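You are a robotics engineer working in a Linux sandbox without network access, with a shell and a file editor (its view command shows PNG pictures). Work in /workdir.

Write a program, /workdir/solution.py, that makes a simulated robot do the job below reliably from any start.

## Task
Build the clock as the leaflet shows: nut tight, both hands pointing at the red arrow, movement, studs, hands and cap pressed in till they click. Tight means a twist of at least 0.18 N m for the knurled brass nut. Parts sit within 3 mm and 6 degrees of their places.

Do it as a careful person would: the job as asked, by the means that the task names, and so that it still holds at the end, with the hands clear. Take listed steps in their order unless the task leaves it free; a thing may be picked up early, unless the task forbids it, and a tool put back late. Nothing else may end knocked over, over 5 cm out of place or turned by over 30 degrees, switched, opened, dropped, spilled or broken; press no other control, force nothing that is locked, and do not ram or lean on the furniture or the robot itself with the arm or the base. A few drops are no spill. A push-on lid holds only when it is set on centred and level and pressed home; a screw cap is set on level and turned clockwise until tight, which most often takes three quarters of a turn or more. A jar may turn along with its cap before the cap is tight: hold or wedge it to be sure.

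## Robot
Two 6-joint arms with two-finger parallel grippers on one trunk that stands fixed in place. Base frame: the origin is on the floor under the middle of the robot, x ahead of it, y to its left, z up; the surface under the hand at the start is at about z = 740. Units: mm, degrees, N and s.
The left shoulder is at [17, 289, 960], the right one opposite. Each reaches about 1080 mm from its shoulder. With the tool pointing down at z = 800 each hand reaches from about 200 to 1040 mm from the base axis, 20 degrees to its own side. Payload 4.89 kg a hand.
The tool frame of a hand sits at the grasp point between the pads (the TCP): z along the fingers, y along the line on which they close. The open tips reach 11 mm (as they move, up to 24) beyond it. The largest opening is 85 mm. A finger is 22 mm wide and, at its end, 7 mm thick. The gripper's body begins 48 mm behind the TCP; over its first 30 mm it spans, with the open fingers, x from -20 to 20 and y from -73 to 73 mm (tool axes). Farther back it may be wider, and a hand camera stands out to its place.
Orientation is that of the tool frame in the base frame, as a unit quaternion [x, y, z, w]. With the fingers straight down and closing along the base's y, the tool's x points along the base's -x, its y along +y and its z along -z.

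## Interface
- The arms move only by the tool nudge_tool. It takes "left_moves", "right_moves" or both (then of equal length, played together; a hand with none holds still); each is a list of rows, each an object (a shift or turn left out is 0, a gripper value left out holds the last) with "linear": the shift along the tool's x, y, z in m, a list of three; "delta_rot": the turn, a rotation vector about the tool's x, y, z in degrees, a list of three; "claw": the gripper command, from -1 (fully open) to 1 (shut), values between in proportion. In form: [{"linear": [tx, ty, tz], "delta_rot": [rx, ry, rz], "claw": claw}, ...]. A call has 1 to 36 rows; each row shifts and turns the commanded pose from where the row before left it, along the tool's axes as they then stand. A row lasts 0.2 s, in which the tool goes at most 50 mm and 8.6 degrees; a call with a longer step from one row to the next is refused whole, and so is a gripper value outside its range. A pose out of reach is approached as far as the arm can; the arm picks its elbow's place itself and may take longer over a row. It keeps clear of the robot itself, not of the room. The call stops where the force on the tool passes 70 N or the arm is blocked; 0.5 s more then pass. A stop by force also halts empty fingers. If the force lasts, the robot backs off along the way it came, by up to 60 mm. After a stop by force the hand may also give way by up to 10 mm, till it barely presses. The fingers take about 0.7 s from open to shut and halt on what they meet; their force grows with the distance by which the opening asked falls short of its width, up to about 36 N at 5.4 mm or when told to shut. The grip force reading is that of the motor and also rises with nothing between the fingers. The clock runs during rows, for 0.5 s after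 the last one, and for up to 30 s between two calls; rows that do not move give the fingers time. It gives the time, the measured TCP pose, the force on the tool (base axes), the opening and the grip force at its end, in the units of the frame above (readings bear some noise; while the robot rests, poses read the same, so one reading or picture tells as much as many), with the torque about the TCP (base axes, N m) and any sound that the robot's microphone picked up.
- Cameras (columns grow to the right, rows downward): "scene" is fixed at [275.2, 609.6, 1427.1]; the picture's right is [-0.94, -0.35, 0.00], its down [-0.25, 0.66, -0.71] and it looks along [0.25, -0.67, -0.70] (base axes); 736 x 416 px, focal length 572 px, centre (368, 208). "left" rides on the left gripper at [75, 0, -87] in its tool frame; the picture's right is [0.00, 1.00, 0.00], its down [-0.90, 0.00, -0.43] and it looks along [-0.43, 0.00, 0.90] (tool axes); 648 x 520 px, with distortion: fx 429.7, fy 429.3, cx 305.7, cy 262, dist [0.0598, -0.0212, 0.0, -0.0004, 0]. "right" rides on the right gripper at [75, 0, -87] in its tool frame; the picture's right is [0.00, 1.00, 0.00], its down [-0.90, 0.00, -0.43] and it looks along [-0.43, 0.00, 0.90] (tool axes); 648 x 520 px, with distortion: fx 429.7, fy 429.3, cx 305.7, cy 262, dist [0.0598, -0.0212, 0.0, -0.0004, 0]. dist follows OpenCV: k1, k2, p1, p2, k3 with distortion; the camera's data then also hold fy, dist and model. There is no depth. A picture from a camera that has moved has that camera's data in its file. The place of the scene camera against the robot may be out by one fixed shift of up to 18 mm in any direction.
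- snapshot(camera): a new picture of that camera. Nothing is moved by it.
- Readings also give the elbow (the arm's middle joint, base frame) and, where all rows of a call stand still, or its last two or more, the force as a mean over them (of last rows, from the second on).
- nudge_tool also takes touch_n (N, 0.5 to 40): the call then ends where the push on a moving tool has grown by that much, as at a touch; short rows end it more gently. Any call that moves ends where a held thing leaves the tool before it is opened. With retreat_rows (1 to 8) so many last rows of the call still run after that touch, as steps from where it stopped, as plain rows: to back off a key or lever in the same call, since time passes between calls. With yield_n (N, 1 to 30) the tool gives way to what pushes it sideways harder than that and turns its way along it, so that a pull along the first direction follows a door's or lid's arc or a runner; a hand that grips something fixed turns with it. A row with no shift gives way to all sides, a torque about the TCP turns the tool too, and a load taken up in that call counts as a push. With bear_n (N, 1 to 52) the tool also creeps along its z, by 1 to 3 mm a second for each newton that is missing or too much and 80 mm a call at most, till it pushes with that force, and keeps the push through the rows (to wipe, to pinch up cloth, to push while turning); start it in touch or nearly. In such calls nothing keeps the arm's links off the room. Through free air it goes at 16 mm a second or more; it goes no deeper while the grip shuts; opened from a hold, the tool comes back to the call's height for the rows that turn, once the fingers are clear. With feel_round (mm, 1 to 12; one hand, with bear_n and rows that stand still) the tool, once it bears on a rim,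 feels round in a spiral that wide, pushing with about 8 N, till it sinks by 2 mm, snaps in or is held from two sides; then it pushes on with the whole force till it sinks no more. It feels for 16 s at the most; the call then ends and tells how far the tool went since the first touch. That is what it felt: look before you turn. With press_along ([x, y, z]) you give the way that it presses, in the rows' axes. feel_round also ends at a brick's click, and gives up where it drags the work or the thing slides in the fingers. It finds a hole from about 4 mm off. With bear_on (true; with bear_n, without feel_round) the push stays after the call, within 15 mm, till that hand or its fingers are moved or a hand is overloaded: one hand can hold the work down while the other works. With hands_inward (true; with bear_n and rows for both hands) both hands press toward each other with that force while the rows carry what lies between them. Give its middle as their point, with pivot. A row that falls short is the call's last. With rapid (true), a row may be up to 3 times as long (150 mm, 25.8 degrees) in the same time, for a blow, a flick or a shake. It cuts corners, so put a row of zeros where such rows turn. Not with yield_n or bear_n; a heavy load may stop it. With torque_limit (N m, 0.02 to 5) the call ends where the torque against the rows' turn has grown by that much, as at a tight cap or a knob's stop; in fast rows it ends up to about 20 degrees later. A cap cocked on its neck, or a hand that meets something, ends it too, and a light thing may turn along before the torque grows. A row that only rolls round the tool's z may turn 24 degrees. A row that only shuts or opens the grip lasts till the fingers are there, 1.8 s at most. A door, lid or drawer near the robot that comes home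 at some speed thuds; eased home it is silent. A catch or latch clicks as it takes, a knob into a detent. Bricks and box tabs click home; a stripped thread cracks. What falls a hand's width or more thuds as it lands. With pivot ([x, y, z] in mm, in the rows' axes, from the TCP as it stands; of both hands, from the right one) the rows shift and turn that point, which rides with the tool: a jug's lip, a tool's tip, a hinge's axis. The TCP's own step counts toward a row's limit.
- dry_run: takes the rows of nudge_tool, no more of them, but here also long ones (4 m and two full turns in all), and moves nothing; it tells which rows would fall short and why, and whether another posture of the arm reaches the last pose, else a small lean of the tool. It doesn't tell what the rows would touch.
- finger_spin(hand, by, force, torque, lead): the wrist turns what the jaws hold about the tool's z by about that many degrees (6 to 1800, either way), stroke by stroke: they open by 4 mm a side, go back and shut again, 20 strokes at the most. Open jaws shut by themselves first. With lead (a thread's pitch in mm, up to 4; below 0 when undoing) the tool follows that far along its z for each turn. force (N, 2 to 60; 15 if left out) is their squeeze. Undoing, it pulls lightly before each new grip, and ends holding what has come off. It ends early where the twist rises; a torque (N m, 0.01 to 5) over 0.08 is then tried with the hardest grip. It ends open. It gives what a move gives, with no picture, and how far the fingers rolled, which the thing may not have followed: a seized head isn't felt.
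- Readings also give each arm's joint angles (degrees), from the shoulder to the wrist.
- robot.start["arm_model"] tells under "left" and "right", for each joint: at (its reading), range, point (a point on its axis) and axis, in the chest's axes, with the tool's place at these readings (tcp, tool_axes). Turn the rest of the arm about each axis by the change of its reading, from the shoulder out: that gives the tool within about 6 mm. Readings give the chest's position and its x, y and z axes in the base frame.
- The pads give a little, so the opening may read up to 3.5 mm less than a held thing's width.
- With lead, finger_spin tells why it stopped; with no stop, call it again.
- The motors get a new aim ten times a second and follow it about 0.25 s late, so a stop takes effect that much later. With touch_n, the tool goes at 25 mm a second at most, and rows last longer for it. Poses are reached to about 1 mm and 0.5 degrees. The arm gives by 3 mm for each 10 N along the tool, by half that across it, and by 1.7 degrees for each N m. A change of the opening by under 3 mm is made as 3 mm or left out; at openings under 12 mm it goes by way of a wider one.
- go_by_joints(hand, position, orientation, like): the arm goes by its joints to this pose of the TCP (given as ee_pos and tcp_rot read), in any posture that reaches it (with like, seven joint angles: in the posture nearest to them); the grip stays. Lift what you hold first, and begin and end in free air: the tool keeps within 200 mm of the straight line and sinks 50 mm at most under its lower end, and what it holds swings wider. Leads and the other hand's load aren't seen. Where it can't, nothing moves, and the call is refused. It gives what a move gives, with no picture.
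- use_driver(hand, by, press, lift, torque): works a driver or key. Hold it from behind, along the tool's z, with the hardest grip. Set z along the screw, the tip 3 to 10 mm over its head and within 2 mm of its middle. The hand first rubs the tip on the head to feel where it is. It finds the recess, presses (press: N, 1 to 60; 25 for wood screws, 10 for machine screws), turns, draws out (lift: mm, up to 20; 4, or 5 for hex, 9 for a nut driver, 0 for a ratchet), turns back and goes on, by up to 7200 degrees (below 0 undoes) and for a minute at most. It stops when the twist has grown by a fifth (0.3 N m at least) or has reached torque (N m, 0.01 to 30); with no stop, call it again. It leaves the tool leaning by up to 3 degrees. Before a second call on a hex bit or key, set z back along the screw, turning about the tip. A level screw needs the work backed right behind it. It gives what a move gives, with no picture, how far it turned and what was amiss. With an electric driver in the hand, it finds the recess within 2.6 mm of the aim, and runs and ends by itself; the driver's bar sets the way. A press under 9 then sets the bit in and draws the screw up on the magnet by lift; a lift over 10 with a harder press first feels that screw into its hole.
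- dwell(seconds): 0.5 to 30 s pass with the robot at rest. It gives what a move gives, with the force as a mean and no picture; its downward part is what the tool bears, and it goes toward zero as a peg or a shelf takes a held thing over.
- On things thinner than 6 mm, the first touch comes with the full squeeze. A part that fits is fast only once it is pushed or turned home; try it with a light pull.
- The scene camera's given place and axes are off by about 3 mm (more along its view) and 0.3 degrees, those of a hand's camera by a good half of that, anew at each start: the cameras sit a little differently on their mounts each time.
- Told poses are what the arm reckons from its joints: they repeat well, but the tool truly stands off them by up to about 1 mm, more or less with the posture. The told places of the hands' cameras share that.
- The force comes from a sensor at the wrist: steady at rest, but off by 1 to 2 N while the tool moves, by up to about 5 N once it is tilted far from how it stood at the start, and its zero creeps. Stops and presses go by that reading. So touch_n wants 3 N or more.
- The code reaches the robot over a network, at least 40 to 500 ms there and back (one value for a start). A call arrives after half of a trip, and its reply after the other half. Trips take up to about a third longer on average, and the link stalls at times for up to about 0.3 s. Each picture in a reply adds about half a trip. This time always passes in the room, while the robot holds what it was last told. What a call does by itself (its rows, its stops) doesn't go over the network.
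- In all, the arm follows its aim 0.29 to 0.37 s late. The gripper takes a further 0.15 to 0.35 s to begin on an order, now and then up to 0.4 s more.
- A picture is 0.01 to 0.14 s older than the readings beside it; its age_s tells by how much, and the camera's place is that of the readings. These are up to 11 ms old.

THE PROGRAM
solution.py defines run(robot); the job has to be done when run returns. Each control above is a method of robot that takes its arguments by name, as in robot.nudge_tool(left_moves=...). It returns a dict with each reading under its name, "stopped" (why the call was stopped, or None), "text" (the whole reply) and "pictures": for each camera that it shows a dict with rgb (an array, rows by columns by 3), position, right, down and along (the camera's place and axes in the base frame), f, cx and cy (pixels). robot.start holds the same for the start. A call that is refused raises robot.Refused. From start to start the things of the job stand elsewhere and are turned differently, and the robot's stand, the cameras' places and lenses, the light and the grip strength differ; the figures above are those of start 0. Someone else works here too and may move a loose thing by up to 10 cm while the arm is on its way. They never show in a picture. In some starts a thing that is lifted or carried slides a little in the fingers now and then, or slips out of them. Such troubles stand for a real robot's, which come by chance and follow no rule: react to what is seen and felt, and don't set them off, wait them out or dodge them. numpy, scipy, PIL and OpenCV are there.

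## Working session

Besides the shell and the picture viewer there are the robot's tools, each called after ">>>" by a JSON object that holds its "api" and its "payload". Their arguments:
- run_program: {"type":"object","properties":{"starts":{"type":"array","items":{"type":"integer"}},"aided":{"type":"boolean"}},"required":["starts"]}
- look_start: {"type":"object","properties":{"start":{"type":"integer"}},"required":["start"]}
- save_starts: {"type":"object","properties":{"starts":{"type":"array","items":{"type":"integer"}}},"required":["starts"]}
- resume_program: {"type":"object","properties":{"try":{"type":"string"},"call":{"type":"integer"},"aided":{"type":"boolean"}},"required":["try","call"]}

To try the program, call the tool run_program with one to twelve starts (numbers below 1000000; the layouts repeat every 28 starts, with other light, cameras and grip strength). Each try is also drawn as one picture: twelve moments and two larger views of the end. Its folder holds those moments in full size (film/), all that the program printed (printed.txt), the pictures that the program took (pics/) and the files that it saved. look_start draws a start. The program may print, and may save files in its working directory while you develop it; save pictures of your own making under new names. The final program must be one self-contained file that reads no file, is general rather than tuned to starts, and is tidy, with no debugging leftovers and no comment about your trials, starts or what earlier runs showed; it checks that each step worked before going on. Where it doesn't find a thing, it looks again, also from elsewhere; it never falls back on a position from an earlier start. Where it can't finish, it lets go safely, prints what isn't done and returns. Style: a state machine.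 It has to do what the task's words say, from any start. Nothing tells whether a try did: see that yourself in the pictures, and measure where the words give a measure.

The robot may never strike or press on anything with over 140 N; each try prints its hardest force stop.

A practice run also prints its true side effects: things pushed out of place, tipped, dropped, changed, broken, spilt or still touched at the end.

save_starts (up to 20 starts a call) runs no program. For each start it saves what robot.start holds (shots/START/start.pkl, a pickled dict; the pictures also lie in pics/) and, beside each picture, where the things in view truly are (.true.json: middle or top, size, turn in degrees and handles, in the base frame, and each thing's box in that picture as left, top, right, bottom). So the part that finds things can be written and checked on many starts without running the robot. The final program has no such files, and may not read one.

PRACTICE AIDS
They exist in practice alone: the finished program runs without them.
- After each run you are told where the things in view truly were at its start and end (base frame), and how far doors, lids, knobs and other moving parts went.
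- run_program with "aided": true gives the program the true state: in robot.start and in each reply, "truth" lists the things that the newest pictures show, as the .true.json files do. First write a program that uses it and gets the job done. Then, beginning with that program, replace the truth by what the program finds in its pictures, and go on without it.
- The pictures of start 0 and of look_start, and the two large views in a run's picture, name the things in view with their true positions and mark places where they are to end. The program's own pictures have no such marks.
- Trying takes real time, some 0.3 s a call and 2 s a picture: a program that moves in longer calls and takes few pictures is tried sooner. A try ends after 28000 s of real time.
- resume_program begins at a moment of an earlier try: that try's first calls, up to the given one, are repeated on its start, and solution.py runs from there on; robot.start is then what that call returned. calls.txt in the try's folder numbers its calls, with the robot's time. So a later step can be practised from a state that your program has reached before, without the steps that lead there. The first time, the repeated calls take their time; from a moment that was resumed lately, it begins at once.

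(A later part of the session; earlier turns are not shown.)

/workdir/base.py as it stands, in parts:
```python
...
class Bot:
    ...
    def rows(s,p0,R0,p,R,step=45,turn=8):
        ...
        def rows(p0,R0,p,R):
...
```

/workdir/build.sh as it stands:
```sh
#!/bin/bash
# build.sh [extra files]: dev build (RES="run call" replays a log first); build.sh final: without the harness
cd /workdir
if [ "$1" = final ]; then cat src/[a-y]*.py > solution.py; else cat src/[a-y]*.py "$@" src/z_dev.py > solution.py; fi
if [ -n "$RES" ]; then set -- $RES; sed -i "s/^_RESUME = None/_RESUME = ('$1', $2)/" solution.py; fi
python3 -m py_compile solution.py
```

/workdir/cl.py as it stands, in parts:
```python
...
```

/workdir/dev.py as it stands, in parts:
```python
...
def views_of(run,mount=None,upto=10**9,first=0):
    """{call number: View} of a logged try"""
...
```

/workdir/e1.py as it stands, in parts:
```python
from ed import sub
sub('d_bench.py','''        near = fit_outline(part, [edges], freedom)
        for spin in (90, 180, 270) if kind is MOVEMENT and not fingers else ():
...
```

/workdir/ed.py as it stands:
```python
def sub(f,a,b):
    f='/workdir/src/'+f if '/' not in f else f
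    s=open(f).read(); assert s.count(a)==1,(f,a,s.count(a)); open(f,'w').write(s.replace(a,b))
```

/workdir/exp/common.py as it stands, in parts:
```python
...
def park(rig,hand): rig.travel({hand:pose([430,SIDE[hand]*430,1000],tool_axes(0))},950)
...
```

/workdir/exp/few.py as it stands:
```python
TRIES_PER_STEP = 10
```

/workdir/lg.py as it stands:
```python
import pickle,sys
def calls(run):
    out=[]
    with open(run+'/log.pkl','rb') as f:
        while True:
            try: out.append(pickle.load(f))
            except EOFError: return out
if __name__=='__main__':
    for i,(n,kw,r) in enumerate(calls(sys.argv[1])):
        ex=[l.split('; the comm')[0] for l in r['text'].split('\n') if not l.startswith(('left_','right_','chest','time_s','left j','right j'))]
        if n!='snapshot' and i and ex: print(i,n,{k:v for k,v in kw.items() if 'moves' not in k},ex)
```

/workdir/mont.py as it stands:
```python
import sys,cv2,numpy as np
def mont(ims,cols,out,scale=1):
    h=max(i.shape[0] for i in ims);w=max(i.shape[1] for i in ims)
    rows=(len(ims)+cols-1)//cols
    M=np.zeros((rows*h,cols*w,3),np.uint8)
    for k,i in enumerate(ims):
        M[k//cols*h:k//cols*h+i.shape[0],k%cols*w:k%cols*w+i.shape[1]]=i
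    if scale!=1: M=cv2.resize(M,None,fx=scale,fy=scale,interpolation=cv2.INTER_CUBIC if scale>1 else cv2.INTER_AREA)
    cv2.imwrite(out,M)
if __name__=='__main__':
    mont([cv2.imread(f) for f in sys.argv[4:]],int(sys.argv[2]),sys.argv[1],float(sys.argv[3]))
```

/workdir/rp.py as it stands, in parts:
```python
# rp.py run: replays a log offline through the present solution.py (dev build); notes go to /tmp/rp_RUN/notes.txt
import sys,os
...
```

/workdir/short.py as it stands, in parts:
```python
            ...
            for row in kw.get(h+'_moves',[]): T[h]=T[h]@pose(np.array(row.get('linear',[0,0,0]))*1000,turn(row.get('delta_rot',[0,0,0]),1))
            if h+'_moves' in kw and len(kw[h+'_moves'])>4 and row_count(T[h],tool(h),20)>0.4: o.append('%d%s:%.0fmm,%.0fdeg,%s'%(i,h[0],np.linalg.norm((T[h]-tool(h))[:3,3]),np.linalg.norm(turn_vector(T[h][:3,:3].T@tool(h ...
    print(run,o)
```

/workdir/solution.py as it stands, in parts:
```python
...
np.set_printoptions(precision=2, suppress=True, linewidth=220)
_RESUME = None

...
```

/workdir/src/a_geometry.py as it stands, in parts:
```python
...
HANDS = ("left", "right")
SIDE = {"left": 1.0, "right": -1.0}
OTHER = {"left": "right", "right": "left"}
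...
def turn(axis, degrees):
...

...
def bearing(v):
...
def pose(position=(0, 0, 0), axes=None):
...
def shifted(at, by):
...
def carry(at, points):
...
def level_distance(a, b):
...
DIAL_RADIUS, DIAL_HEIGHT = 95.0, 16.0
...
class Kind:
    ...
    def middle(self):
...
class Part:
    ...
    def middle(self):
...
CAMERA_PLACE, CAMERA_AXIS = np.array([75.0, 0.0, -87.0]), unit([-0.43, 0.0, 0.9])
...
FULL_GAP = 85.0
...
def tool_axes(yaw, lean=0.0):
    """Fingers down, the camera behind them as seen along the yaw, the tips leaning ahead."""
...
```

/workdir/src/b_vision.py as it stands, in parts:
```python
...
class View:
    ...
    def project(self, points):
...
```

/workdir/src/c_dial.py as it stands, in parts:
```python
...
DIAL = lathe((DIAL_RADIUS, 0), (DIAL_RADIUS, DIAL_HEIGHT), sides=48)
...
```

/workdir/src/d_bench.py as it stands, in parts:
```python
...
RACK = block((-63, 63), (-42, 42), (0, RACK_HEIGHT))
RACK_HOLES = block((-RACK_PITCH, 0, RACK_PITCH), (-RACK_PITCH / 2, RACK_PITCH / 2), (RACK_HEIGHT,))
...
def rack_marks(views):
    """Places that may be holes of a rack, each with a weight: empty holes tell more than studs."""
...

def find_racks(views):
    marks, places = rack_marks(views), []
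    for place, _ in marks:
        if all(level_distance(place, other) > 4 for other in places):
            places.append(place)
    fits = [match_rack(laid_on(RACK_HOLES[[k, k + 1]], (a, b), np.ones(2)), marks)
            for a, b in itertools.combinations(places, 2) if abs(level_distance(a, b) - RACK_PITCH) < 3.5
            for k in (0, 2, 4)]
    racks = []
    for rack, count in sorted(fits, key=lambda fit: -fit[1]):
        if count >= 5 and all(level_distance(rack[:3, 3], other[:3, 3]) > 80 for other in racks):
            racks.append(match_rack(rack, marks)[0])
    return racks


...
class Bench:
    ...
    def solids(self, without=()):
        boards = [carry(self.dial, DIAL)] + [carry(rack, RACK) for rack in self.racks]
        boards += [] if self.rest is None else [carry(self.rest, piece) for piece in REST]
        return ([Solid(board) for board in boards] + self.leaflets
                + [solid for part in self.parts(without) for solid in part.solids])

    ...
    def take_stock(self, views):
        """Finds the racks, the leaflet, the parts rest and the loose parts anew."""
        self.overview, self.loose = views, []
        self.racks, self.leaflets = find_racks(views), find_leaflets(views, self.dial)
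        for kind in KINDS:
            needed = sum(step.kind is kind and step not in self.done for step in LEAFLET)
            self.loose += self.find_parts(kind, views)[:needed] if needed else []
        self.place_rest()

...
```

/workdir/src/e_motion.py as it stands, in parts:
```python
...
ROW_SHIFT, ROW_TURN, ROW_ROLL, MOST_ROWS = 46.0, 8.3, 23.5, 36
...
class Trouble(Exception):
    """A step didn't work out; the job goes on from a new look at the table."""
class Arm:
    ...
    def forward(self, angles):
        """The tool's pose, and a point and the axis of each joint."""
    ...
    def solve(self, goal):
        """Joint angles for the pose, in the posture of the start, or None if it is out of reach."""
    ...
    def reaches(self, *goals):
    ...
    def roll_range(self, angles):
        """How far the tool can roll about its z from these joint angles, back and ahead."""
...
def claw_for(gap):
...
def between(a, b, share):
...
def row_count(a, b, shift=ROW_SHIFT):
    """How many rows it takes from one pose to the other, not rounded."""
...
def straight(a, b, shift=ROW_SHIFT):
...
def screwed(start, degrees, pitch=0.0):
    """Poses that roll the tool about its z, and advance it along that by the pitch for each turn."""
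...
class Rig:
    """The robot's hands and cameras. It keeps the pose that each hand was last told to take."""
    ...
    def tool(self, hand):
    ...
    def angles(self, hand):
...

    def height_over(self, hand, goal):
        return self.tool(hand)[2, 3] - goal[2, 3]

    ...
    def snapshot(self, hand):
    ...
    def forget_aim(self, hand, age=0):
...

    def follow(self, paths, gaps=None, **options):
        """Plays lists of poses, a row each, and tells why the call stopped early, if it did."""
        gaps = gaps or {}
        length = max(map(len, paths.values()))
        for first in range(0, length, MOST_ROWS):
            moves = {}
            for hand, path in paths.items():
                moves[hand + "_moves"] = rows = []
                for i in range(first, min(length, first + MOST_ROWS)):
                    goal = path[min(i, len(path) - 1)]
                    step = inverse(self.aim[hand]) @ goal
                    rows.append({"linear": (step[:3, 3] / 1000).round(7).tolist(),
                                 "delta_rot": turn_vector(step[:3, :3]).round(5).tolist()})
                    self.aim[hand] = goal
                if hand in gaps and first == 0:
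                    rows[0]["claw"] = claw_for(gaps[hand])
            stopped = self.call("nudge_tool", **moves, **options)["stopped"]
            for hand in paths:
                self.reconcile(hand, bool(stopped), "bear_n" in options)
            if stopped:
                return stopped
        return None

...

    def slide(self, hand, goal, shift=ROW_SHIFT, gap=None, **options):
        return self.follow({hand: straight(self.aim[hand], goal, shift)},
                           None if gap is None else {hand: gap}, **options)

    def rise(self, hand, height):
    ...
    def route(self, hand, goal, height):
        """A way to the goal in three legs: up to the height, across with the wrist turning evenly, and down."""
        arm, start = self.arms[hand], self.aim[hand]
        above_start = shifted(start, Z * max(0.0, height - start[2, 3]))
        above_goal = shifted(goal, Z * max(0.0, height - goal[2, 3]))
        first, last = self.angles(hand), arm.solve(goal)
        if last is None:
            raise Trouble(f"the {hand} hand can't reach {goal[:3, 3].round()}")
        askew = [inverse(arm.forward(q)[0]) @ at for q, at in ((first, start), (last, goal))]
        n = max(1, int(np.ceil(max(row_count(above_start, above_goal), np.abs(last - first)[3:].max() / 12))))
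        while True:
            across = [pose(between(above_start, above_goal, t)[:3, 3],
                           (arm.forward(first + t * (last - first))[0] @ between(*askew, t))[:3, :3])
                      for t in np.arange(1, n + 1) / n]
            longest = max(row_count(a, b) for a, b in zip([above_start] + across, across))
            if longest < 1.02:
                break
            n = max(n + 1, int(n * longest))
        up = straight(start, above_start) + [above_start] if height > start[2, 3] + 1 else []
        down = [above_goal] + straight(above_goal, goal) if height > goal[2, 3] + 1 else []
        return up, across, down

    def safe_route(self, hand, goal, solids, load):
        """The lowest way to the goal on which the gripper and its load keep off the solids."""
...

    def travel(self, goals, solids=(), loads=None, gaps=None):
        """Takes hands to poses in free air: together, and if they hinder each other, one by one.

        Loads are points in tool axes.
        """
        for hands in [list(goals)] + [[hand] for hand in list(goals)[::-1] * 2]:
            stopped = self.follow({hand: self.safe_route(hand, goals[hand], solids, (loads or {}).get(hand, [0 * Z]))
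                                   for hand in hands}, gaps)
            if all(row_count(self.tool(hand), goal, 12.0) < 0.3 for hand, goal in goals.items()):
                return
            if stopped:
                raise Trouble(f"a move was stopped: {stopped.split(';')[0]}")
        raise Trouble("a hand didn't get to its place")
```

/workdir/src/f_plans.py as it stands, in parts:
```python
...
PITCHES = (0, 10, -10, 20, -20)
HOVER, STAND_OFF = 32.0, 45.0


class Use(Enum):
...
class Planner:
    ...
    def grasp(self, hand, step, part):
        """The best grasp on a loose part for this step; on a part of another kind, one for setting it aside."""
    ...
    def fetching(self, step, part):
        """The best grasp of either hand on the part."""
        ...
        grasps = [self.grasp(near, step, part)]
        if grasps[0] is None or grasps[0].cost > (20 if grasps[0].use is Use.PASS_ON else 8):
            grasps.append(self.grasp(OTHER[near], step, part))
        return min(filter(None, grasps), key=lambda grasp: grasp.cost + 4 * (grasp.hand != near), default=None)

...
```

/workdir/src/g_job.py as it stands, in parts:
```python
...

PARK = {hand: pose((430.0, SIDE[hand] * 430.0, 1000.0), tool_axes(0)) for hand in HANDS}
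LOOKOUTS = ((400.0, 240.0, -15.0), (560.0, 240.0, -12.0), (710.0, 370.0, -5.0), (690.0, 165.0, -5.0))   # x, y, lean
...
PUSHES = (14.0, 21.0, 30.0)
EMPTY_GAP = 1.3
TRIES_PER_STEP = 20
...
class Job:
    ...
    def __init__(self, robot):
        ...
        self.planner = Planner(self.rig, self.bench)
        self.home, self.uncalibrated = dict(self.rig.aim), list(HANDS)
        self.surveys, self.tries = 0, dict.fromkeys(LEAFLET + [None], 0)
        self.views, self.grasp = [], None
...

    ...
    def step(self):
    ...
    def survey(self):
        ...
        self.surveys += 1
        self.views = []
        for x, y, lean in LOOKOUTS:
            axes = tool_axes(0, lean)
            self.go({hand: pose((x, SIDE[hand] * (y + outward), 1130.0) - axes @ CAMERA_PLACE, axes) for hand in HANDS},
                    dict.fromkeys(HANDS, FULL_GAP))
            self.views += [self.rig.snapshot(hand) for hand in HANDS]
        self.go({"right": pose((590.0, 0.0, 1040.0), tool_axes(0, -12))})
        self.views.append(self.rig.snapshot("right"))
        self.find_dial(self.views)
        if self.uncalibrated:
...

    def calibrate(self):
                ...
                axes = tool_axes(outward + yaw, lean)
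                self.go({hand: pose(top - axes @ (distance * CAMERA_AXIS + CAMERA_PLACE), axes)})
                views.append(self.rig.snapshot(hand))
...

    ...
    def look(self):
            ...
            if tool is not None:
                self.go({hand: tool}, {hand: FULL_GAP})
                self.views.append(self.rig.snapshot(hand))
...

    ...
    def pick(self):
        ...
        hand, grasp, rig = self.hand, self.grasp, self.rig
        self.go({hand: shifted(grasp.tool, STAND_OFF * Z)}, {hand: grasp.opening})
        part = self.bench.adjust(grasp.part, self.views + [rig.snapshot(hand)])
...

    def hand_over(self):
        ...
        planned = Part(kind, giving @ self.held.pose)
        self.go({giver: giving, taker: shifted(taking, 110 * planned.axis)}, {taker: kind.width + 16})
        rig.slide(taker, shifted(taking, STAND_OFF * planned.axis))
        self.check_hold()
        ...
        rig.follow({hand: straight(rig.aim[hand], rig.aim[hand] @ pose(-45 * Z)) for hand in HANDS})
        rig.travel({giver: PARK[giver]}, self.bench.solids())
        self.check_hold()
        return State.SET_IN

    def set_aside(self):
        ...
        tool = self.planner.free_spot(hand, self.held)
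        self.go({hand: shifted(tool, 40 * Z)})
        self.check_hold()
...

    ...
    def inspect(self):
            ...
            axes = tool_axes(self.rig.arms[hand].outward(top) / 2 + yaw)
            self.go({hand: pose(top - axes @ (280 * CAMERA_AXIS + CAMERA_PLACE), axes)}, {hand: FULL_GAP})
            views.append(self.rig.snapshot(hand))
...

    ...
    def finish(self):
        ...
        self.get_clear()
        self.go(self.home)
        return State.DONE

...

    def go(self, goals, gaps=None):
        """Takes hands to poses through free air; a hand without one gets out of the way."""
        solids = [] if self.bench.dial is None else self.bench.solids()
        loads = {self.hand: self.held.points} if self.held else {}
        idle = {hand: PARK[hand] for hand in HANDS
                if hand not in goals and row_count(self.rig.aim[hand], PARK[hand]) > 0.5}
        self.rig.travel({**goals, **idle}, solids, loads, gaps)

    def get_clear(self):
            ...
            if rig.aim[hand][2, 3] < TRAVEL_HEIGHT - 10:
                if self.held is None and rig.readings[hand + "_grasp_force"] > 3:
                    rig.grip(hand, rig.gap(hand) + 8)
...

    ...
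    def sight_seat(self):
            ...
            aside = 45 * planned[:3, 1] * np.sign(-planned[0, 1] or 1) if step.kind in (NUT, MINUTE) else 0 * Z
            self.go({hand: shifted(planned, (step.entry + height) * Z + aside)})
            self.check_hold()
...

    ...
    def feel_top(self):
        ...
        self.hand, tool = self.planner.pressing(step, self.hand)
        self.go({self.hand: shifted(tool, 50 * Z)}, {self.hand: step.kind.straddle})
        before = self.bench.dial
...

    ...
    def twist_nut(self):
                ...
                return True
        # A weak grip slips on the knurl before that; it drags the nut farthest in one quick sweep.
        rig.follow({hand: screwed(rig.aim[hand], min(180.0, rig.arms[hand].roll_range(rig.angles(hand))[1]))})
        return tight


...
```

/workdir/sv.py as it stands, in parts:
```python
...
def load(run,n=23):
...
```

```bash
cd /workdir; cat > t.py <<'E'
from dev import *
for run,c,h in (('030_start48',368,'left'),('030_start49',227,'right')):
    L=calls('runs/'+run)
    class R: start=L[0][2]
    rig=Rig(R); rd=L[c-1][2]; arm=rig.arms[h]
    T=pose(rd[h+'_ee_pos'],Rotation.from_quat(rd[h+'_tcp_rot']).as_matrix()); print(rd[h+'_joint angles'])
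    for k,row in enumerate(L[c][1][h+'_moves']):
        T=T@pose(np.array(row.get('linear',[0,0,0]))*1000,turn(row.get('delta_rot',[0,0,0]),1)); q=arm.solve(T)
        if k%2==0: print(k,T[:3,3].round(),None if q is None else q.round())
    for j in range(c,c+3): print(L[j][2][h+'_joint angles'],L[j][2][h+'_ee_pos'],[l for l in L[j][2]['text'].split('\n') if not l.startswith(('left','right','chest','time'))])
E
python3 t.py
```

```text
[2.0, 68.5, 0.0, 46.5, 11.3, 48.7, 80.8]
0 [617.  98. 893.] [ 4. 72. 37. 12. 51. 81.]
2 [654.  79. 886.] None
4 [690.  61. 880.] None
6 [726.  42. 873.] None
8 [762.  23. 867.] None
10 [798.   5. 860.] None
12 [834. -14. 854.] None
14 [852. -23. 851.] [21. 73. 17. 89. 90. 87.]
[7.0, 84.8, 0.0, 2.6, 6.6, 56.9, 82.4] [653.3, 78.5, 885.3] []
[7.1, 83.8, 0.0, 4.3, 8.2, 56.9, 82.5] [654.2, 78.0, 884.4] []
[7.3, 83.5, 0.0, 4.2, 9.3, 57.2, 82.9] [656.1, 76.8, 884.4] []
[2.0, 68.5, 0.0, 47.0, 11.5, 48.4, 80.6]
0 [608. -93. 891.] [ 4. 70. 40. 13. 51. 81.]
2 [626. -65. 885.] [ 8. 75. 24. 16. 56. 82.]
4 [644. -38. 879.] None
6 [662. -11. 873.] None
8 [680.  16. 867.] None
10 [698.  43. 861.] [23. 68. 22. 62. 78. 85.]
12 [717.  70. 855.] [26. 62. 35. 83. 84. 86.]
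14 [735.  97. 849.] [ 28.  58.  47. 104.  90.  86.]
16 [735.  97. 823.] [ 28.  59.  48. 107.  90.  86.]
[12.7, 82.8, 0.0, 1.1, 17.4, 61.9, 83.1] [645.0, -34.1, 877.9] []
[13.4, 82.2, 0.0, 1.2, 20.1, 62.9, 83.2] [647.9, -28.1, 876.5] []
[28.5, 58.8, 0.0, 48.2, 107.2, 90.3, 85.4] [734.2, 96.4, 823.8] []
```

```bash
cd /workdir; python3 - <<'E'
from ed import sub
sub('e_motion.py','''        n = max(1, int(np.ceil(max(row_count(above_start, above_goal), np.abs(last - first)[3:].max() / 12))))
        while True:
            across = [pose(between(above_start, above_goal, t)[:3, 3],
                           (arm.forward(first + t * (last - first))[0] @ between(*askew, t))[:3, :3])
                      for t in np.arange(1, n + 1) / n]
            longest''','''
        def on_the_way(share, lag):
            turned = arm.forward(first + share * (last - first))[0] @ between(*askew, share)
            return pose(between(above_start, above_goal, share ** lag)[:3, 3], turned[:3, :3])

        # Where the arm would have to stretch too far, the shift lags behind the turn.
        lag = 1 if arm.reaches(*(on_the_way(share, 1) for share in (0.25, 0.5, 0.75))) else 3
        n = max(1, int(np.ceil(max(row_count(above_start, above_goal), np.abs(last - first)[3:].max() / 12))))
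        while True:
            across = [on_the_way(share, lag) for share in np.arange(1, n + 1) / n]
            longest''')
sub('e_motion.py','''    def travel(self, goals, solids=(), loads=None, gaps=None):
        """Takes hands to poses in free air: together, and if they hinder each other, one by one.

        Loads are points in tool axes.
        """
        for hands in [list(goals)] + [[hand] for hand in list(goals)[::-1] * 2]:
            stopped = self.follow({hand: self.safe_route(hand, goals[hand], solids, (loads or {}).get(hand, [0 * Z]))
                                   for hand in hands}, gaps)
            if all(row_count(self.tool(hand), goal, 12.0) < 0.3 for hand, goal in goals.items()):
                return
            if stopped:
                raise Trouble(f"a move was stopped: {stopped.split(';')[0]}")
        raise Trouble("a hand didn't get to its place")
''','''    def travel(self, goals, solids, load=(0 * Z,), gap=None):
        """Takes hands to poses in free air; the load is given by its points in tool axes."""
        stopped = self.follow({hand: self.safe_route(hand, goal, solids, load) for hand, goal in goals.items()}, gap)
        if any(row_count(self.tool(hand), goal, 12.0) > 0.3 for hand, goal in goals.items()):
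            raise Trouble(f"a move fell short: {(stopped or 'out of reach').split(';')[0]}")
''')
sub('e_motion.py','''    def follow(self, paths, gaps=None, **options):
        """Plays lists of poses, a row each, and tells why the call stopped early, if it did."""
        gaps = gaps or {}
''','''    def follow(self, paths, gap=None, **options):
        """Plays lists of poses, a row each, and tells why the call stopped early, if it did."""
''')
sub('e_motion.py','''                if hand in gaps and first == 0:
                    rows[0]["claw"] = claw_for(gaps[hand])
''','''                if gap is not None and first == 0:
                    rows[0]["claw"] = claw_for(gap)
''')
sub('e_motion.py','''    def slide(self, hand, goal, shift=ROW_SHIFT, gap=None, **options):
        return self.follow({hand: straight(self.aim[hand], goal, shift)},
                           None if gap is None else {hand: gap}, **options)
''','''    def slide(self, hand, goal, shift=ROW_SHIFT, **options):
        return self.follow({hand: straight(self.aim[hand], goal, shift)}, **options)
''')
g='g_job.py'
sub(g,'pose((430.0, SIDE[hand] * 430.0, 1000.0)','pose((360.0, SIDE[hand] * 540.0, 1020.0)')
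sub(g,'''        self.home, self.uncalibrated = dict(self.rig.aim), list(HANDS)
''','''        self.uncalibrated = list(HANDS)
''')
sub(g,'''        self.views = []
        for x, y, lean in LOOKOUTS:
            axes = tool_axes(0, lean)
            self.go({hand: pose((x, SIDE[hand] * (y + outward), 1130.0) - axes @ CAMERA_PLACE, axes) for hand in HANDS},
                    dict.fromkeys(HANDS, FULL_GAP))
            self.views += [self.rig.snapshot(hand) for hand in HANDS]
        self.go({"right": pose((590.0, 0.0, 1040.0), tool_axes(0, -12))})
''','''        self.views = []
        self.park(self.hand, OTHER[self.hand])
        for x, y, lean in LOOKOUTS:
            axes = tool_axes(0, lean)
            self.rig.travel({hand: pose((x, SIDE[hand] * (y + outward), 1130.0) - axes @ CAMERA_PLACE, axes)
                             for hand in HANDS}, self.bench.solids(), gap=FULL_GAP)
            self.views += [self.rig.snapshot(hand) for hand in HANDS]
        self.go("right", pose((590.0, 0.0, 1040.0), tool_axes(0, -12)))
''')
sub(g,'self.go({hand: pose(top - axes @ (distance * CAMERA_AXIS + CAMERA_PLACE), axes)})','self.go(hand, pose(top - axes @ (distance * CAMERA_AXIS + CAMERA_PLACE), axes))')
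sub(g,'self.go({hand: tool}, {hand: FULL_GAP})','self.go(hand, tool, FULL_GAP)')
sub(g,'self.go({hand: shifted(grasp.tool, STAND_OFF * Z)}, {hand: grasp.opening})','self.go(hand, shifted(grasp.tool, STAND_OFF * Z), grasp.opening)')
sub(g,'''        self.go({giver: giving, taker: shifted(taking, 110 * planned.axis)}, {taker: kind.width + 16})
''','''        self.go(giver, giving)
        rig.travel({taker: shifted(taking, 110 * planned.axis)}, self.bench.solids(), gap=kind.width + 16)
''')
sub(g,'''        rig.travel({giver: PARK[giver]}, self.bench.solids())
''','''        self.park(giver)
''')
sub(g,'self.go({hand: shifted(tool, 40 * Z)})','self.go(hand, shifted(tool, 40 * Z))')
sub(g,'self.go({hand: pose(top - axes @ (280 * CAMERA_AXIS + CAMERA_PLACE), axes)}, {hand: FULL_GAP})','self.go(hand, pose(top - axes @ (280 * CAMERA_AXIS + CAMERA_PLACE), axes), FULL_GAP)')
sub(g,'''        self.go(self.home)
''','''        self.park(*HANDS)
''')
sub(g,'''    def go(self, goals, gaps=None):
        """Takes hands to poses through free air; a hand without one gets out of the way."""
        solids = [] if self.bench.dial is None else self.bench.solids()
        loads = {self.hand: self.held.points} if self.held else {}
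        idle = {hand: PARK[hand] for hand in HANDS
                if hand not in goals and row_count(self.rig.aim[hand], PARK[hand]) > 0.5}
        self.rig.travel({**goals, **idle}, solids, loads, gaps)
''','''    def park(self, *hands):
        for hand in hands:
            if row_count(self.rig.aim[hand], PARK[hand]) > 0.5:
                self.rig.travel({hand: PARK[hand]}, self.bench.solids())

    def go(self, hand, goal, gap=None):
        """Takes a hand to a pose through free air, once the other one is out of the way."""
        self.park(OTHER[hand])
        self.rig.travel({hand: goal}, self.bench.solids(), self.held.points if self.held else [0 * Z], gap)
''')
sub(g,'self.go({hand: shifted(planned, (step.entry + height) * Z + aside)})','self.go(hand, shifted(planned, (step.entry + height) * Z + aside))')
sub(g,'self.go({self.hand: shifted(tool, 50 * Z)}, {self.hand: step.kind.straddle})','self.go(self.hand, shifted(tool, 50 * Z), step.kind.straddle)')
sub(g,'''        # A weak grip slips on the knurl before that; it drags the nut farthest in one quick sweep.
        rig.follow({hand: screwed(rig.aim[hand], min(180.0, rig.arms[hand].roll_range(rig.angles(hand))[1]))})
''','''        if rig.squeeze(hand) < WEAK_GRIP:
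            # The pads slip on the knurl before that, and drag the nut farthest in one quick sweep.
            rig.follow({hand: screwed(rig.aim[hand], min(180.0, rig.arms[hand].roll_range(rig.angles(hand))[1]))})
''')
sub(g,'EMPTY_GAP = 1.3','EMPTY_GAP, WEAK_GRIP = 1.3, 36.0')
sub(g,'rig.readings[hand + "_grasp_force"] > 3','rig.squeeze(hand) > 3')
sub('e_motion.py','''    def height_over(self''','''    def squeeze(self, hand):
        return self.readings[hand + "_grasp_force"]

    def height_over(self''')
sub('d_bench.py','''        boards = [carry(self.dial, DIAL)] + [carry(rack, RACK) for rack in self.racks]
''','''        boards = [carry(rack, RACK) for rack in self.racks] + ([] if self.dial is None else [carry(self.dial, DIAL)])
''')
sub('f_plans.py','''        if grasps[0] is None or grasps[0].cost > (20 if grasps[0].use is Use.PASS_ON else 8):
''','''        poor = grasps[0] is None or grasps[0].cost > (20 if grasps[0].use is Use.PASS_ON else 8)
        if poor and abs(part.middle[1]) < FARTHEST_ACROSS:
''')
sub('f_plans.py','HOVER, STAND_OFF = 32.0, 45.0','HOVER, STAND_OFF = 32.0, 45.0\nFARTHEST_ACROSS = 330.0')
E
grep -n "self.go(\|\.slide(.*gap\|travel(" src/*.py; cat > t.py <<'E'
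from dev import *
for run,c,h in (('030_start48',368,'left'),('030_start49',227,'right')):
    L=calls('runs/'+run)
    class R: start=L[0][2]
    rig=Rig(R); rig.readings.update(L[c-1][2]); arm=rig.arms[h]; rig.forget_aim(h)
    T=rig.tool(h)
    for k,row in enumerate(L[c][1][h+'_moves']):
        T=T@pose(np.array(row.get('linear',[0,0,0]))*1000,turn(row.get('delta_rot',[0,0,0]),1))
    P=rig.safe_route(h,T,[],[0*Z]); print(len(P),[None if q is None else round(q[2]) for q in map(arm.solve,P)])
print([arm.solve(PARK[h]).round() for h,arm in rig.arms.items()])
E
python3 t.py
```

```text
src/e_motion.py:243:    def travel(self, goals, solids, load=(0 * Z,), gap=None):
src/g_job.py:74:            self.rig.travel({hand: pose((x, SIDE[hand] * (y + outward), 1130.0) - axes @ CAMERA_PLACE, axes)
src/g_job.py:77:        self.go("right", pose((590.0, 0.0, 1040.0), tool_axes(0, -12)))
src/g_job.py:93:                self.go(hand, pose(top - axes @ (distance * CAMERA_AXIS + CAMERA_PLACE), axes))
src/g_job.py:127:                self.go(hand, tool, FULL_GAP)
src/g_job.py:144:        self.go(hand, shifted(grasp.tool, STAND_OFF * Z), grasp.opening)
src/g_job.py:174:        self.go(giver, giving)
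src/g_job.py:175:        rig.travel({taker: shifted(taking, 110 * planned.axis)}, self.bench.solids(), gap=kind.width + 16)
src/g_job.py:196:        self.go(hand, shifted(tool, 40 * Z))
src/g_job.py:284:            self.go(hand, pose(top - axes @ (280 * CAMERA_AXIS + CAMERA_PLACE), axes), FULL_GAP)
src/g_job.py:315:                self.rig.travel({hand: PARK[hand]}, self.bench.solids())
src/g_job.py:320:        self.rig.travel({hand: goal}, self.bench.solids(), self.held.points if self.held else [0 * Z], gap)
src/g_job.py:385:            self.go(hand, shifted(planned, (step.entry + height) * Z + aside))
src/g_job.py:413:        self.go(self.hand, shifted(tool, 50 * Z), step.kind.straddle)
20 [45, 44, 43, 43, 43, 43, 44, 45, 45, 46, 46, 46, 45, 43, 41, 37, 30, 17, 17, 20]
17 [45, 43, 42, 42, 43, 44, 45, 47, 49, 51, 52, 53, 53, 51, 47, 47, 48]
[array([-46., -27., 128., 102.,  90., -46.]), array([-46., -27., 128., 102.,  90., -46.])]
```

```bash
cd /workdir; sed -i 's/pose((360.0, SIDE\[hand\] \* 540.0, 1020.0)/pose((400.0, SIDE[hand] * 560.0, 1020.0)/' src/g_job.py; sed -i 's/row_count(T\[h\],tool(h),20)>0.4/row_count(T[h],tool(h),12)>0.22/; s/%.0fmm,%.0fdeg/%.1fmm,%.1fdeg/' short.py; python3 short.py $(cd runs; ls -d 030_* 032_*) | cut -c1-250
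```

```text
030_start33 ['21l:2.7mm,0.5deg,both', '21r:3.3mm,0.4deg,both', '98r:2.7mm,0.5deg,']
030_start38 ['13l:3.4mm,0.6deg,both', '179r:3.1mm,0.4deg,both', '298l:2.9mm,0.5deg,']
030_start42 ['13l:3.2mm,0.5deg,both', '357r:3.7mm,0.5deg,both', '368r:3.1mm,0.4deg,both']
030_start45 ['215r:4.9mm,0.7deg,both', '384r:5.5mm,0.3deg,both']
030_start47 ['179l:2.7mm,0.6deg,']
030_start48 ['21r:2.9mm,0.3deg,both', '55r:3.5mm,0.4deg,both', '65l:2.8mm,0.4deg,', '89r:2.9mm,0.4deg,', '228l:3.0mm,0.1deg,', '265l:4.1mm,0.4deg,both', '368l:232.5mm,89.1deg,', '369l:231.6mm,88.3deg,', '370l:229.4mm,86.8deg,', '564r:3.9mm,0.5deg,bot
030_start49 ['10r:2.8mm,0.0deg,both', '226l:2.9mm,0.7deg,', '227r:168.1mm,75.5deg,', '228r:161.2mm,71.8deg,', '572r:3.0mm,0.6deg,']
030_start50 ['340l:2.7mm,0.4deg,both', '423r:3.3mm,0.3deg,both', '455l:3.0mm,0.3deg,both']
032_start51 ['144r:2.8mm,0.2deg,', '387l:127.5mm,17.1deg,both', '387r:239.0mm,75.8deg,both', '390l:5.7mm,1.0deg,both', '390r:3.4mm,0.9deg,both', '588r:2.7mm,0.4deg,both']
032_start52 ['21l:3.4mm,0.5deg,both', '325l:3.3mm,0.4deg,', '479r:2.9mm,0.4deg,']
032_start53 ['21l:3.8mm,0.5deg,both', '290l:3.0mm,0.5deg,']
032_start54 ['289l:2.9mm,0.5deg,', '390l:3.3mm,0.3deg,']
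032_start56 ['59l:3.3mm,0.5deg,both', '123l:3.7mm,0.6deg,both', '341l:2.8mm,0.3deg,']
032_start59 ['21l:3.4mm,0.2deg,both', '46l:3.0mm,0.7deg,both', '199r:3.0mm,0.4deg,both', '308r:2.8mm,0.4deg,', '400r:5.8mm,0.5deg,both']
032_start60 ['112r:2.9mm,0.4deg,', '411l:2.9mm,0.2deg,']
032_start75 ['188l:3.2mm,0.6deg,both', '457r:3.3mm,0.4deg,both']
```

```bash
cd /workdir; cat > rp2.py <<'E'
import sys,os,types
run=sys.argv[1]; os.makedirs('/tmp/rp_'+run,exist_ok=True); src=open(f'/workdir/runs/{run}/solution.py').read(); os.chdir('/tmp/rp_'+run)
src=src.replace('_RESUME = None','_RESUME = (%r, 100000)'%run).replace("            if all(row_count(self.tool(hand), goal, 12.0) < 0.3 for","            ERR.extend(np.linalg.norm((self.tool(h)-goals[h])[:3,3]) for h in hands)\n            if all(row_count(self.tool(hand), goal, 12.0) < 0.3 for")
m=types.ModuleType('sol'); m.ERR=[]; sys.modules['sol']=m; exec(compile(src,'solution.py','exec'),m.__dict__)
class R:
    class Refused(Exception): pass
    start=None
m.run(R()); os.remove('log.pkl')
import numpy as np; print(len(m.ERR),np.percentile(m.ERR,[50,90]),np.sort(m.ERR)[-8:])
E
python3 rp2.py 032_start59 | tail -1 & python3 rp2.py 032_start53 | tail -1; wait
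```

```text
154 [0.77 1.5 ] [1.96 1.97 2.1  2.26 2.34 2.49 3.18 3.89]
146 [0.71 1.35] [1.55 1.56 1.63 1.67 1.69 1.74 1.87 1.9 ]
```

```bash
cd /workdir; python3 - <<'E'
from ed import sub
sub('e_motion.py','row_count(self.tool(hand), goal, 12.0) > 0.3 for','row_count(self.tool(hand), goal, 16.0) > 0.5 for')
E
./build.sh exp/trace.py exp/few.py; grep -B14 -A12 "didn't get hold" runs/032_start56/notes.txt | cut -c1-200; grep -B10 -A8 "none is in sight" runs/032_start75/notes.txt | cut -c1-420; grep -m1 take_stock runs/032_start75/notes.txt
```

```text
[0] SURVEY movement t0
[14] CALIBRATE movement t13
[26]    take_stock dial [656.7 -22.3 738.8] b-91.1 racks 2 rest True n=19 cov(691,269,5 t0 m0.07) mov(706,138,18 t90 m0.21) tea(487,-286,14 t0 m0.05) tea(453,75,14 t0 m0.06) tea(582,-178,24 t0 m0.08) 
[26]    errand G(left PASS_ON c15 open46 lean0 move([697.6 137.7 758. ] t90 b1 m0.21))
[26] LOOK movement t29
[30]    look_closer move([698.  137.7 758. ] t90 b2 m0.25) err[ 0.8 -0.9  0. ] y-15 t90
[30]     G(left PASS_ON c15 open46 lean0 move([698.  137.7 758. ] t90 b2 m0.25))
[30] PICK movement t64
[32]    adjust [-0.5  0.2 -0.3] m0.12
[34]    touch 5N 0.2 
[35]    grip left 36.1 27N
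[36] HAND_OVER movement t75
[39]    fit_held moved [6.9 0.1 6.9] turn 1.8 m0.35
[40]    touch 6N 3.0 stop
[42] movement: the other hand didn't get hold of it
[42] RECOVER movement t86
[42] SET_ASIDE movement t86
[44]    touch 4N 11.5 stop
[46] SURVEY movement t94
[60]    take_stock dial [655.9 -22.4 739.2] b-91.1 racks 2 rest True n=19 cov(690,269,5 t0 m0.07) mov(458,-41,18 t90 m0.21) tea(487,-286,14 t0 m0.05) tea(453,75,14 t0 m0.08) tea(582,-178,24 t0 m0.08) 
[60]    errand G(right PASS_ON c16 open46 lean0 move([452.3 -35.5 758. ] t90 b-44 m0.21))
[60] LOOK movement t108
[64]    look_closer None
[64] movement: the movement isn't where it was seen
[64] RECOVER movement t143
[64] SURVEY movement t143
[78]    take_stock dial [656.  -22.7 739.4] b-91.1 racks 2 rest True n=19 cov(690,268,5 t0 m0.07) mov(419,-100,18 t90 m0.21) tea(487,-286,14 t0 m0.05) tea(454,75,14 t0 m0.06) tea(583,137,24 t0 m0.07) 
[199]    fit_held moved [0.1 0.  0.2] turn 0.0 m0.03 err[-0.2 -0.3 -0.1] y-10 t1
[201]    touch 7N 6.9 stop
[202]    touch 14N 13.9 stop heard: snap
[204] CHECK teal stud at 6 o'clock t408
[205]    locate_dial True [671.6  26.2 739.7] b1.0
[205]    fit_seat teal stud at 6 o'clock m0.10 d0.3 turn 0.0
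[205]    errand G(right SET_ASIDE c42 open24 lean0 minu([ 705.9 -164.8  757.9] t0 b4 m0.13)) cpu5
[205] LOOK teal stud at 9 o'clock t408
[209]    look_closer minu([ 705.5 -164.7  756. ] t0 b4 m0.15)
[209]    errand None cpu6
[209] teal stud at 9 o'clock: none is in sight that can be grasped
[209] RECOVER teal stud at 9 o'clock t418
[209] SURVEY teal stud at 9 o'clock t418
[223]    take_stock dial [671.2  26.3 740.4] b1.0 racks 2 rest True n=12 tea(675,-125,11 t92 m0.08) ora(589,184,24 t0 m0.02) ora(578,319,8 t92 m0.03) ora(632,-170,24 t0 m0.03) ora(632,-212,24 t0 m0.04) ora(530,-77,8 t92 m0.04) ora(539,-148,6 t180 m0.05) ora(668,218,8 t92 m0.06) ora(662,252,8 t92 m0.07) cap(637,-370,6 t0 m0.06) hou(703,-120,20 t0 m0.12) min(706,-164,20 t0 m0.14) cpu10
[223]    errand G(right SET_ASIDE c44 open31 lean0 teal([ 669.4 -125.4  751. ] t92 b-0 m0.08))
[223] LOOK teal stud at 9 o'clock t441
[227]    look_closer teal([ 669.8 -125.6  750.9] t92 b1 m0.08) err[-0.1 -0.6  0.7] y90 t92
[227]     G(right SET_ASIDE c44 open31 lean0 teal([ 669.8 -125.6  750.9] t92 b1 m0.08))
[227] PICK teal stud at 9 o'clock t458
[26]    take_stock dial [672.2  25.2 740. ] b0.9 racks 3 rest True n=19 cov(753,271,5 t0 m0.08) mov(745,189,18 t90 m0.25) tea(367,-79,6 t180 m0.06) tea(630,184,24 t0 m0.16) tea(430,159,15 t0 m0.21) tea(677,-126,11 t92 m0.21) ora(632,-212,24 t0 m0.01) ora(632,-170,24 t0 m0.03) ora(578,319,8 t92 m0.04) ora(529,-77,8 t92 m0.04) ora(663,252,8 t92 m0.04) ora(539,-148,6 t180 m0.05) ora(589,184,24 t0 m0.05) ora(667,218,8 t92 m0.17) cap(638,-370,6 t0 m0.06) nut(581,-308,4 t0 m0.05) hou(703,-119,20 t0 m0.15) min(706,-165,22 t0 m0.16) was(738,-219,19 t0 m0.01) cpu54
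```

```bash
cd /workdir; cat > t.py <<'E'
from dev import *
run='runs/032_start75'; mount=pickle.load(open(run+'/mount.pkl','rb'))
vs=list(views_of(run,mount,26).values())
marks=rack_marks(vs); R=find_racks(vs)
for r in R:
    print(r[:2,3].round(),round(bearing(r[:3,0])),[round(sum(w for p,w in marks if level_distance(p,h)<4.5),1) for h in carry(r,RACK_HOLES)])
run='runs/032_start56'; mount=pickle.load(open(run+'/mount.pkl','rb'))
v=views_of(run,mount,39,39)[39]; print([t for t in v.truth if 'move' in t['name']])
ims=[np.uint8(v.rgb)[:,:,::-1].copy()]
v=vs[3]; im=np.uint8(v.rgb)[:,:,::-1].copy()
for r in R: cv2.polylines(im,[cv2.convexHull(np.int32(v.project(carry(r,RACK))))],True,(255,0,0),1)
mont(ims+[im],2,'v/m.png',1)
E
python3 t.py; python3 cl.py 032_start56 35 42
```

```text
[609. 226.] 91 [0.5, 1.3, 5.0, 3.0, 4.0, 3.0]
[ 611. -169.] 89 [2.3, 3.0, 2.3, 3.0, 8.0, 3.0]
[ 724. -124.] 86 [1.0, 1.0, 0, 1.0, 1.0, 1.0]
[{'name': 'clock movement', 'centre': [520.0, -17.0, 868.0], 'size': [36.0, 36.0, 52.0], 'yaw': 90.0, 'tilt': 48, 'foot_top_z': [838.0, 899.0]}]
35 l 1 sum [0 0 0] [0. 0. 0.] {} -> [700.2 138.6 764.5] rot [177.6   0.  180. ] F [0.4 0.1 1.6] g 36.1 q [131.7  90.   15.1] None
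36 l 3 sum [  0.   0. -45.] [0. 0. 0.] {} -> [700.4 138.8 809.8] rot [177.6   0.  180. ] F [ 0.1 -0.4 -0.6] g 36.1 q [126.7  90.   15. ] None
37 l 15 sum [  57.9 -190.    -7.6] [ 30.2 -28.1  91.8] {} -> [519.6   8.6 860.9] rot [-89.6   0.  134.9] F [ 2.7 -3.1  1. ] g 36.1 q [159.7  46.4 -72.6] None
37 r 15 sum [-83.8 288.3 144.5] [-45.   -0.4   2.4] {} -> [ 520.2 -102.7  962.2] rot [ 179.8    0.2 -135. ] F [ 1.6 -0.6  0.6] g 25.3 q [131.4  45.    2.1] None
38 r 2 sum [ 0.  0. 65.] [0. 0. 0.] {} -> [520.1 -56.2 916.4] rot [ 179.8    0.2 -135.1] F [ 1.7 -0.7  0.7] g 25.3 q [145.5  45.5  10. ] None
40 r 11 sum [ 0.2 -6.6 52.4] [ 0.1 -0.2  1.8] {'touch_n': 6.0} -> [520.2 -26.  877.5] rot [-178.4    0.6 -135.1] F [ 1.4 -1.2  1.5] g 25.5 q [156.   46.2  17. ] stopped in row 11 (right hand): the force on the tool changed by as mu
41 r 1 sum [0 0 0] [0. 0. 0.] {} -> [520.2 -26.  877.5] rot [-178.4    0.6 -135.1] F [ 1.5 -1.   1.1] g 25.3 q [155.9  46.2  17. ] None
42 r 3 sum [  -0.4    5.9 -114.5] [-0.1  0.6 -1.6] {} -> [ 520.8 -103.4  962.5] rot [ 179.9   -0.1 -135. ] F [ 1.7 -0.9  0.3] g 25.3 q [130.5  45.    1.8] None
```

View /workdir/v/m.png

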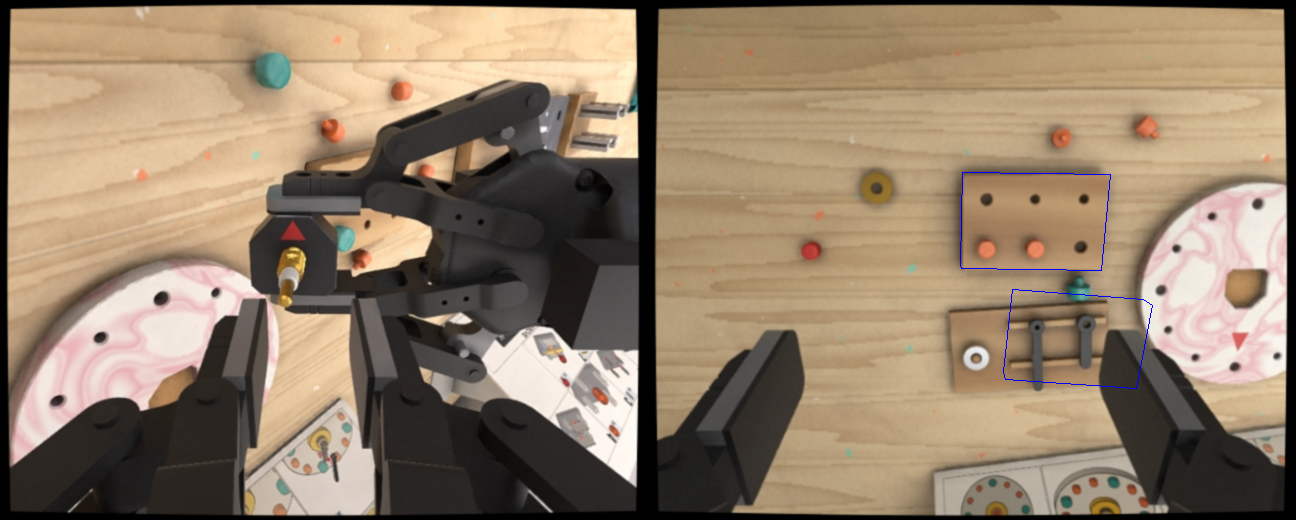

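```bash
cd /workdir; python3 - <<'E'
from ed import sub
sub('d_bench.py','''def find_racks(views):
    marks, places = rack_marks(views), []
''','''def find_racks(views, dial):
    marks = [mark for mark in rack_marks(views) if level_distance(mark[0], dial[:3, 3]) > DIAL_RADIUS]
    places = []
''')
sub('d_bench.py','find_racks(views), find_leaflets','find_racks(views, self.dial), find_leaflets')
E
./build.sh exp/trace.py exp/few.py
```

```text
(no output)
```

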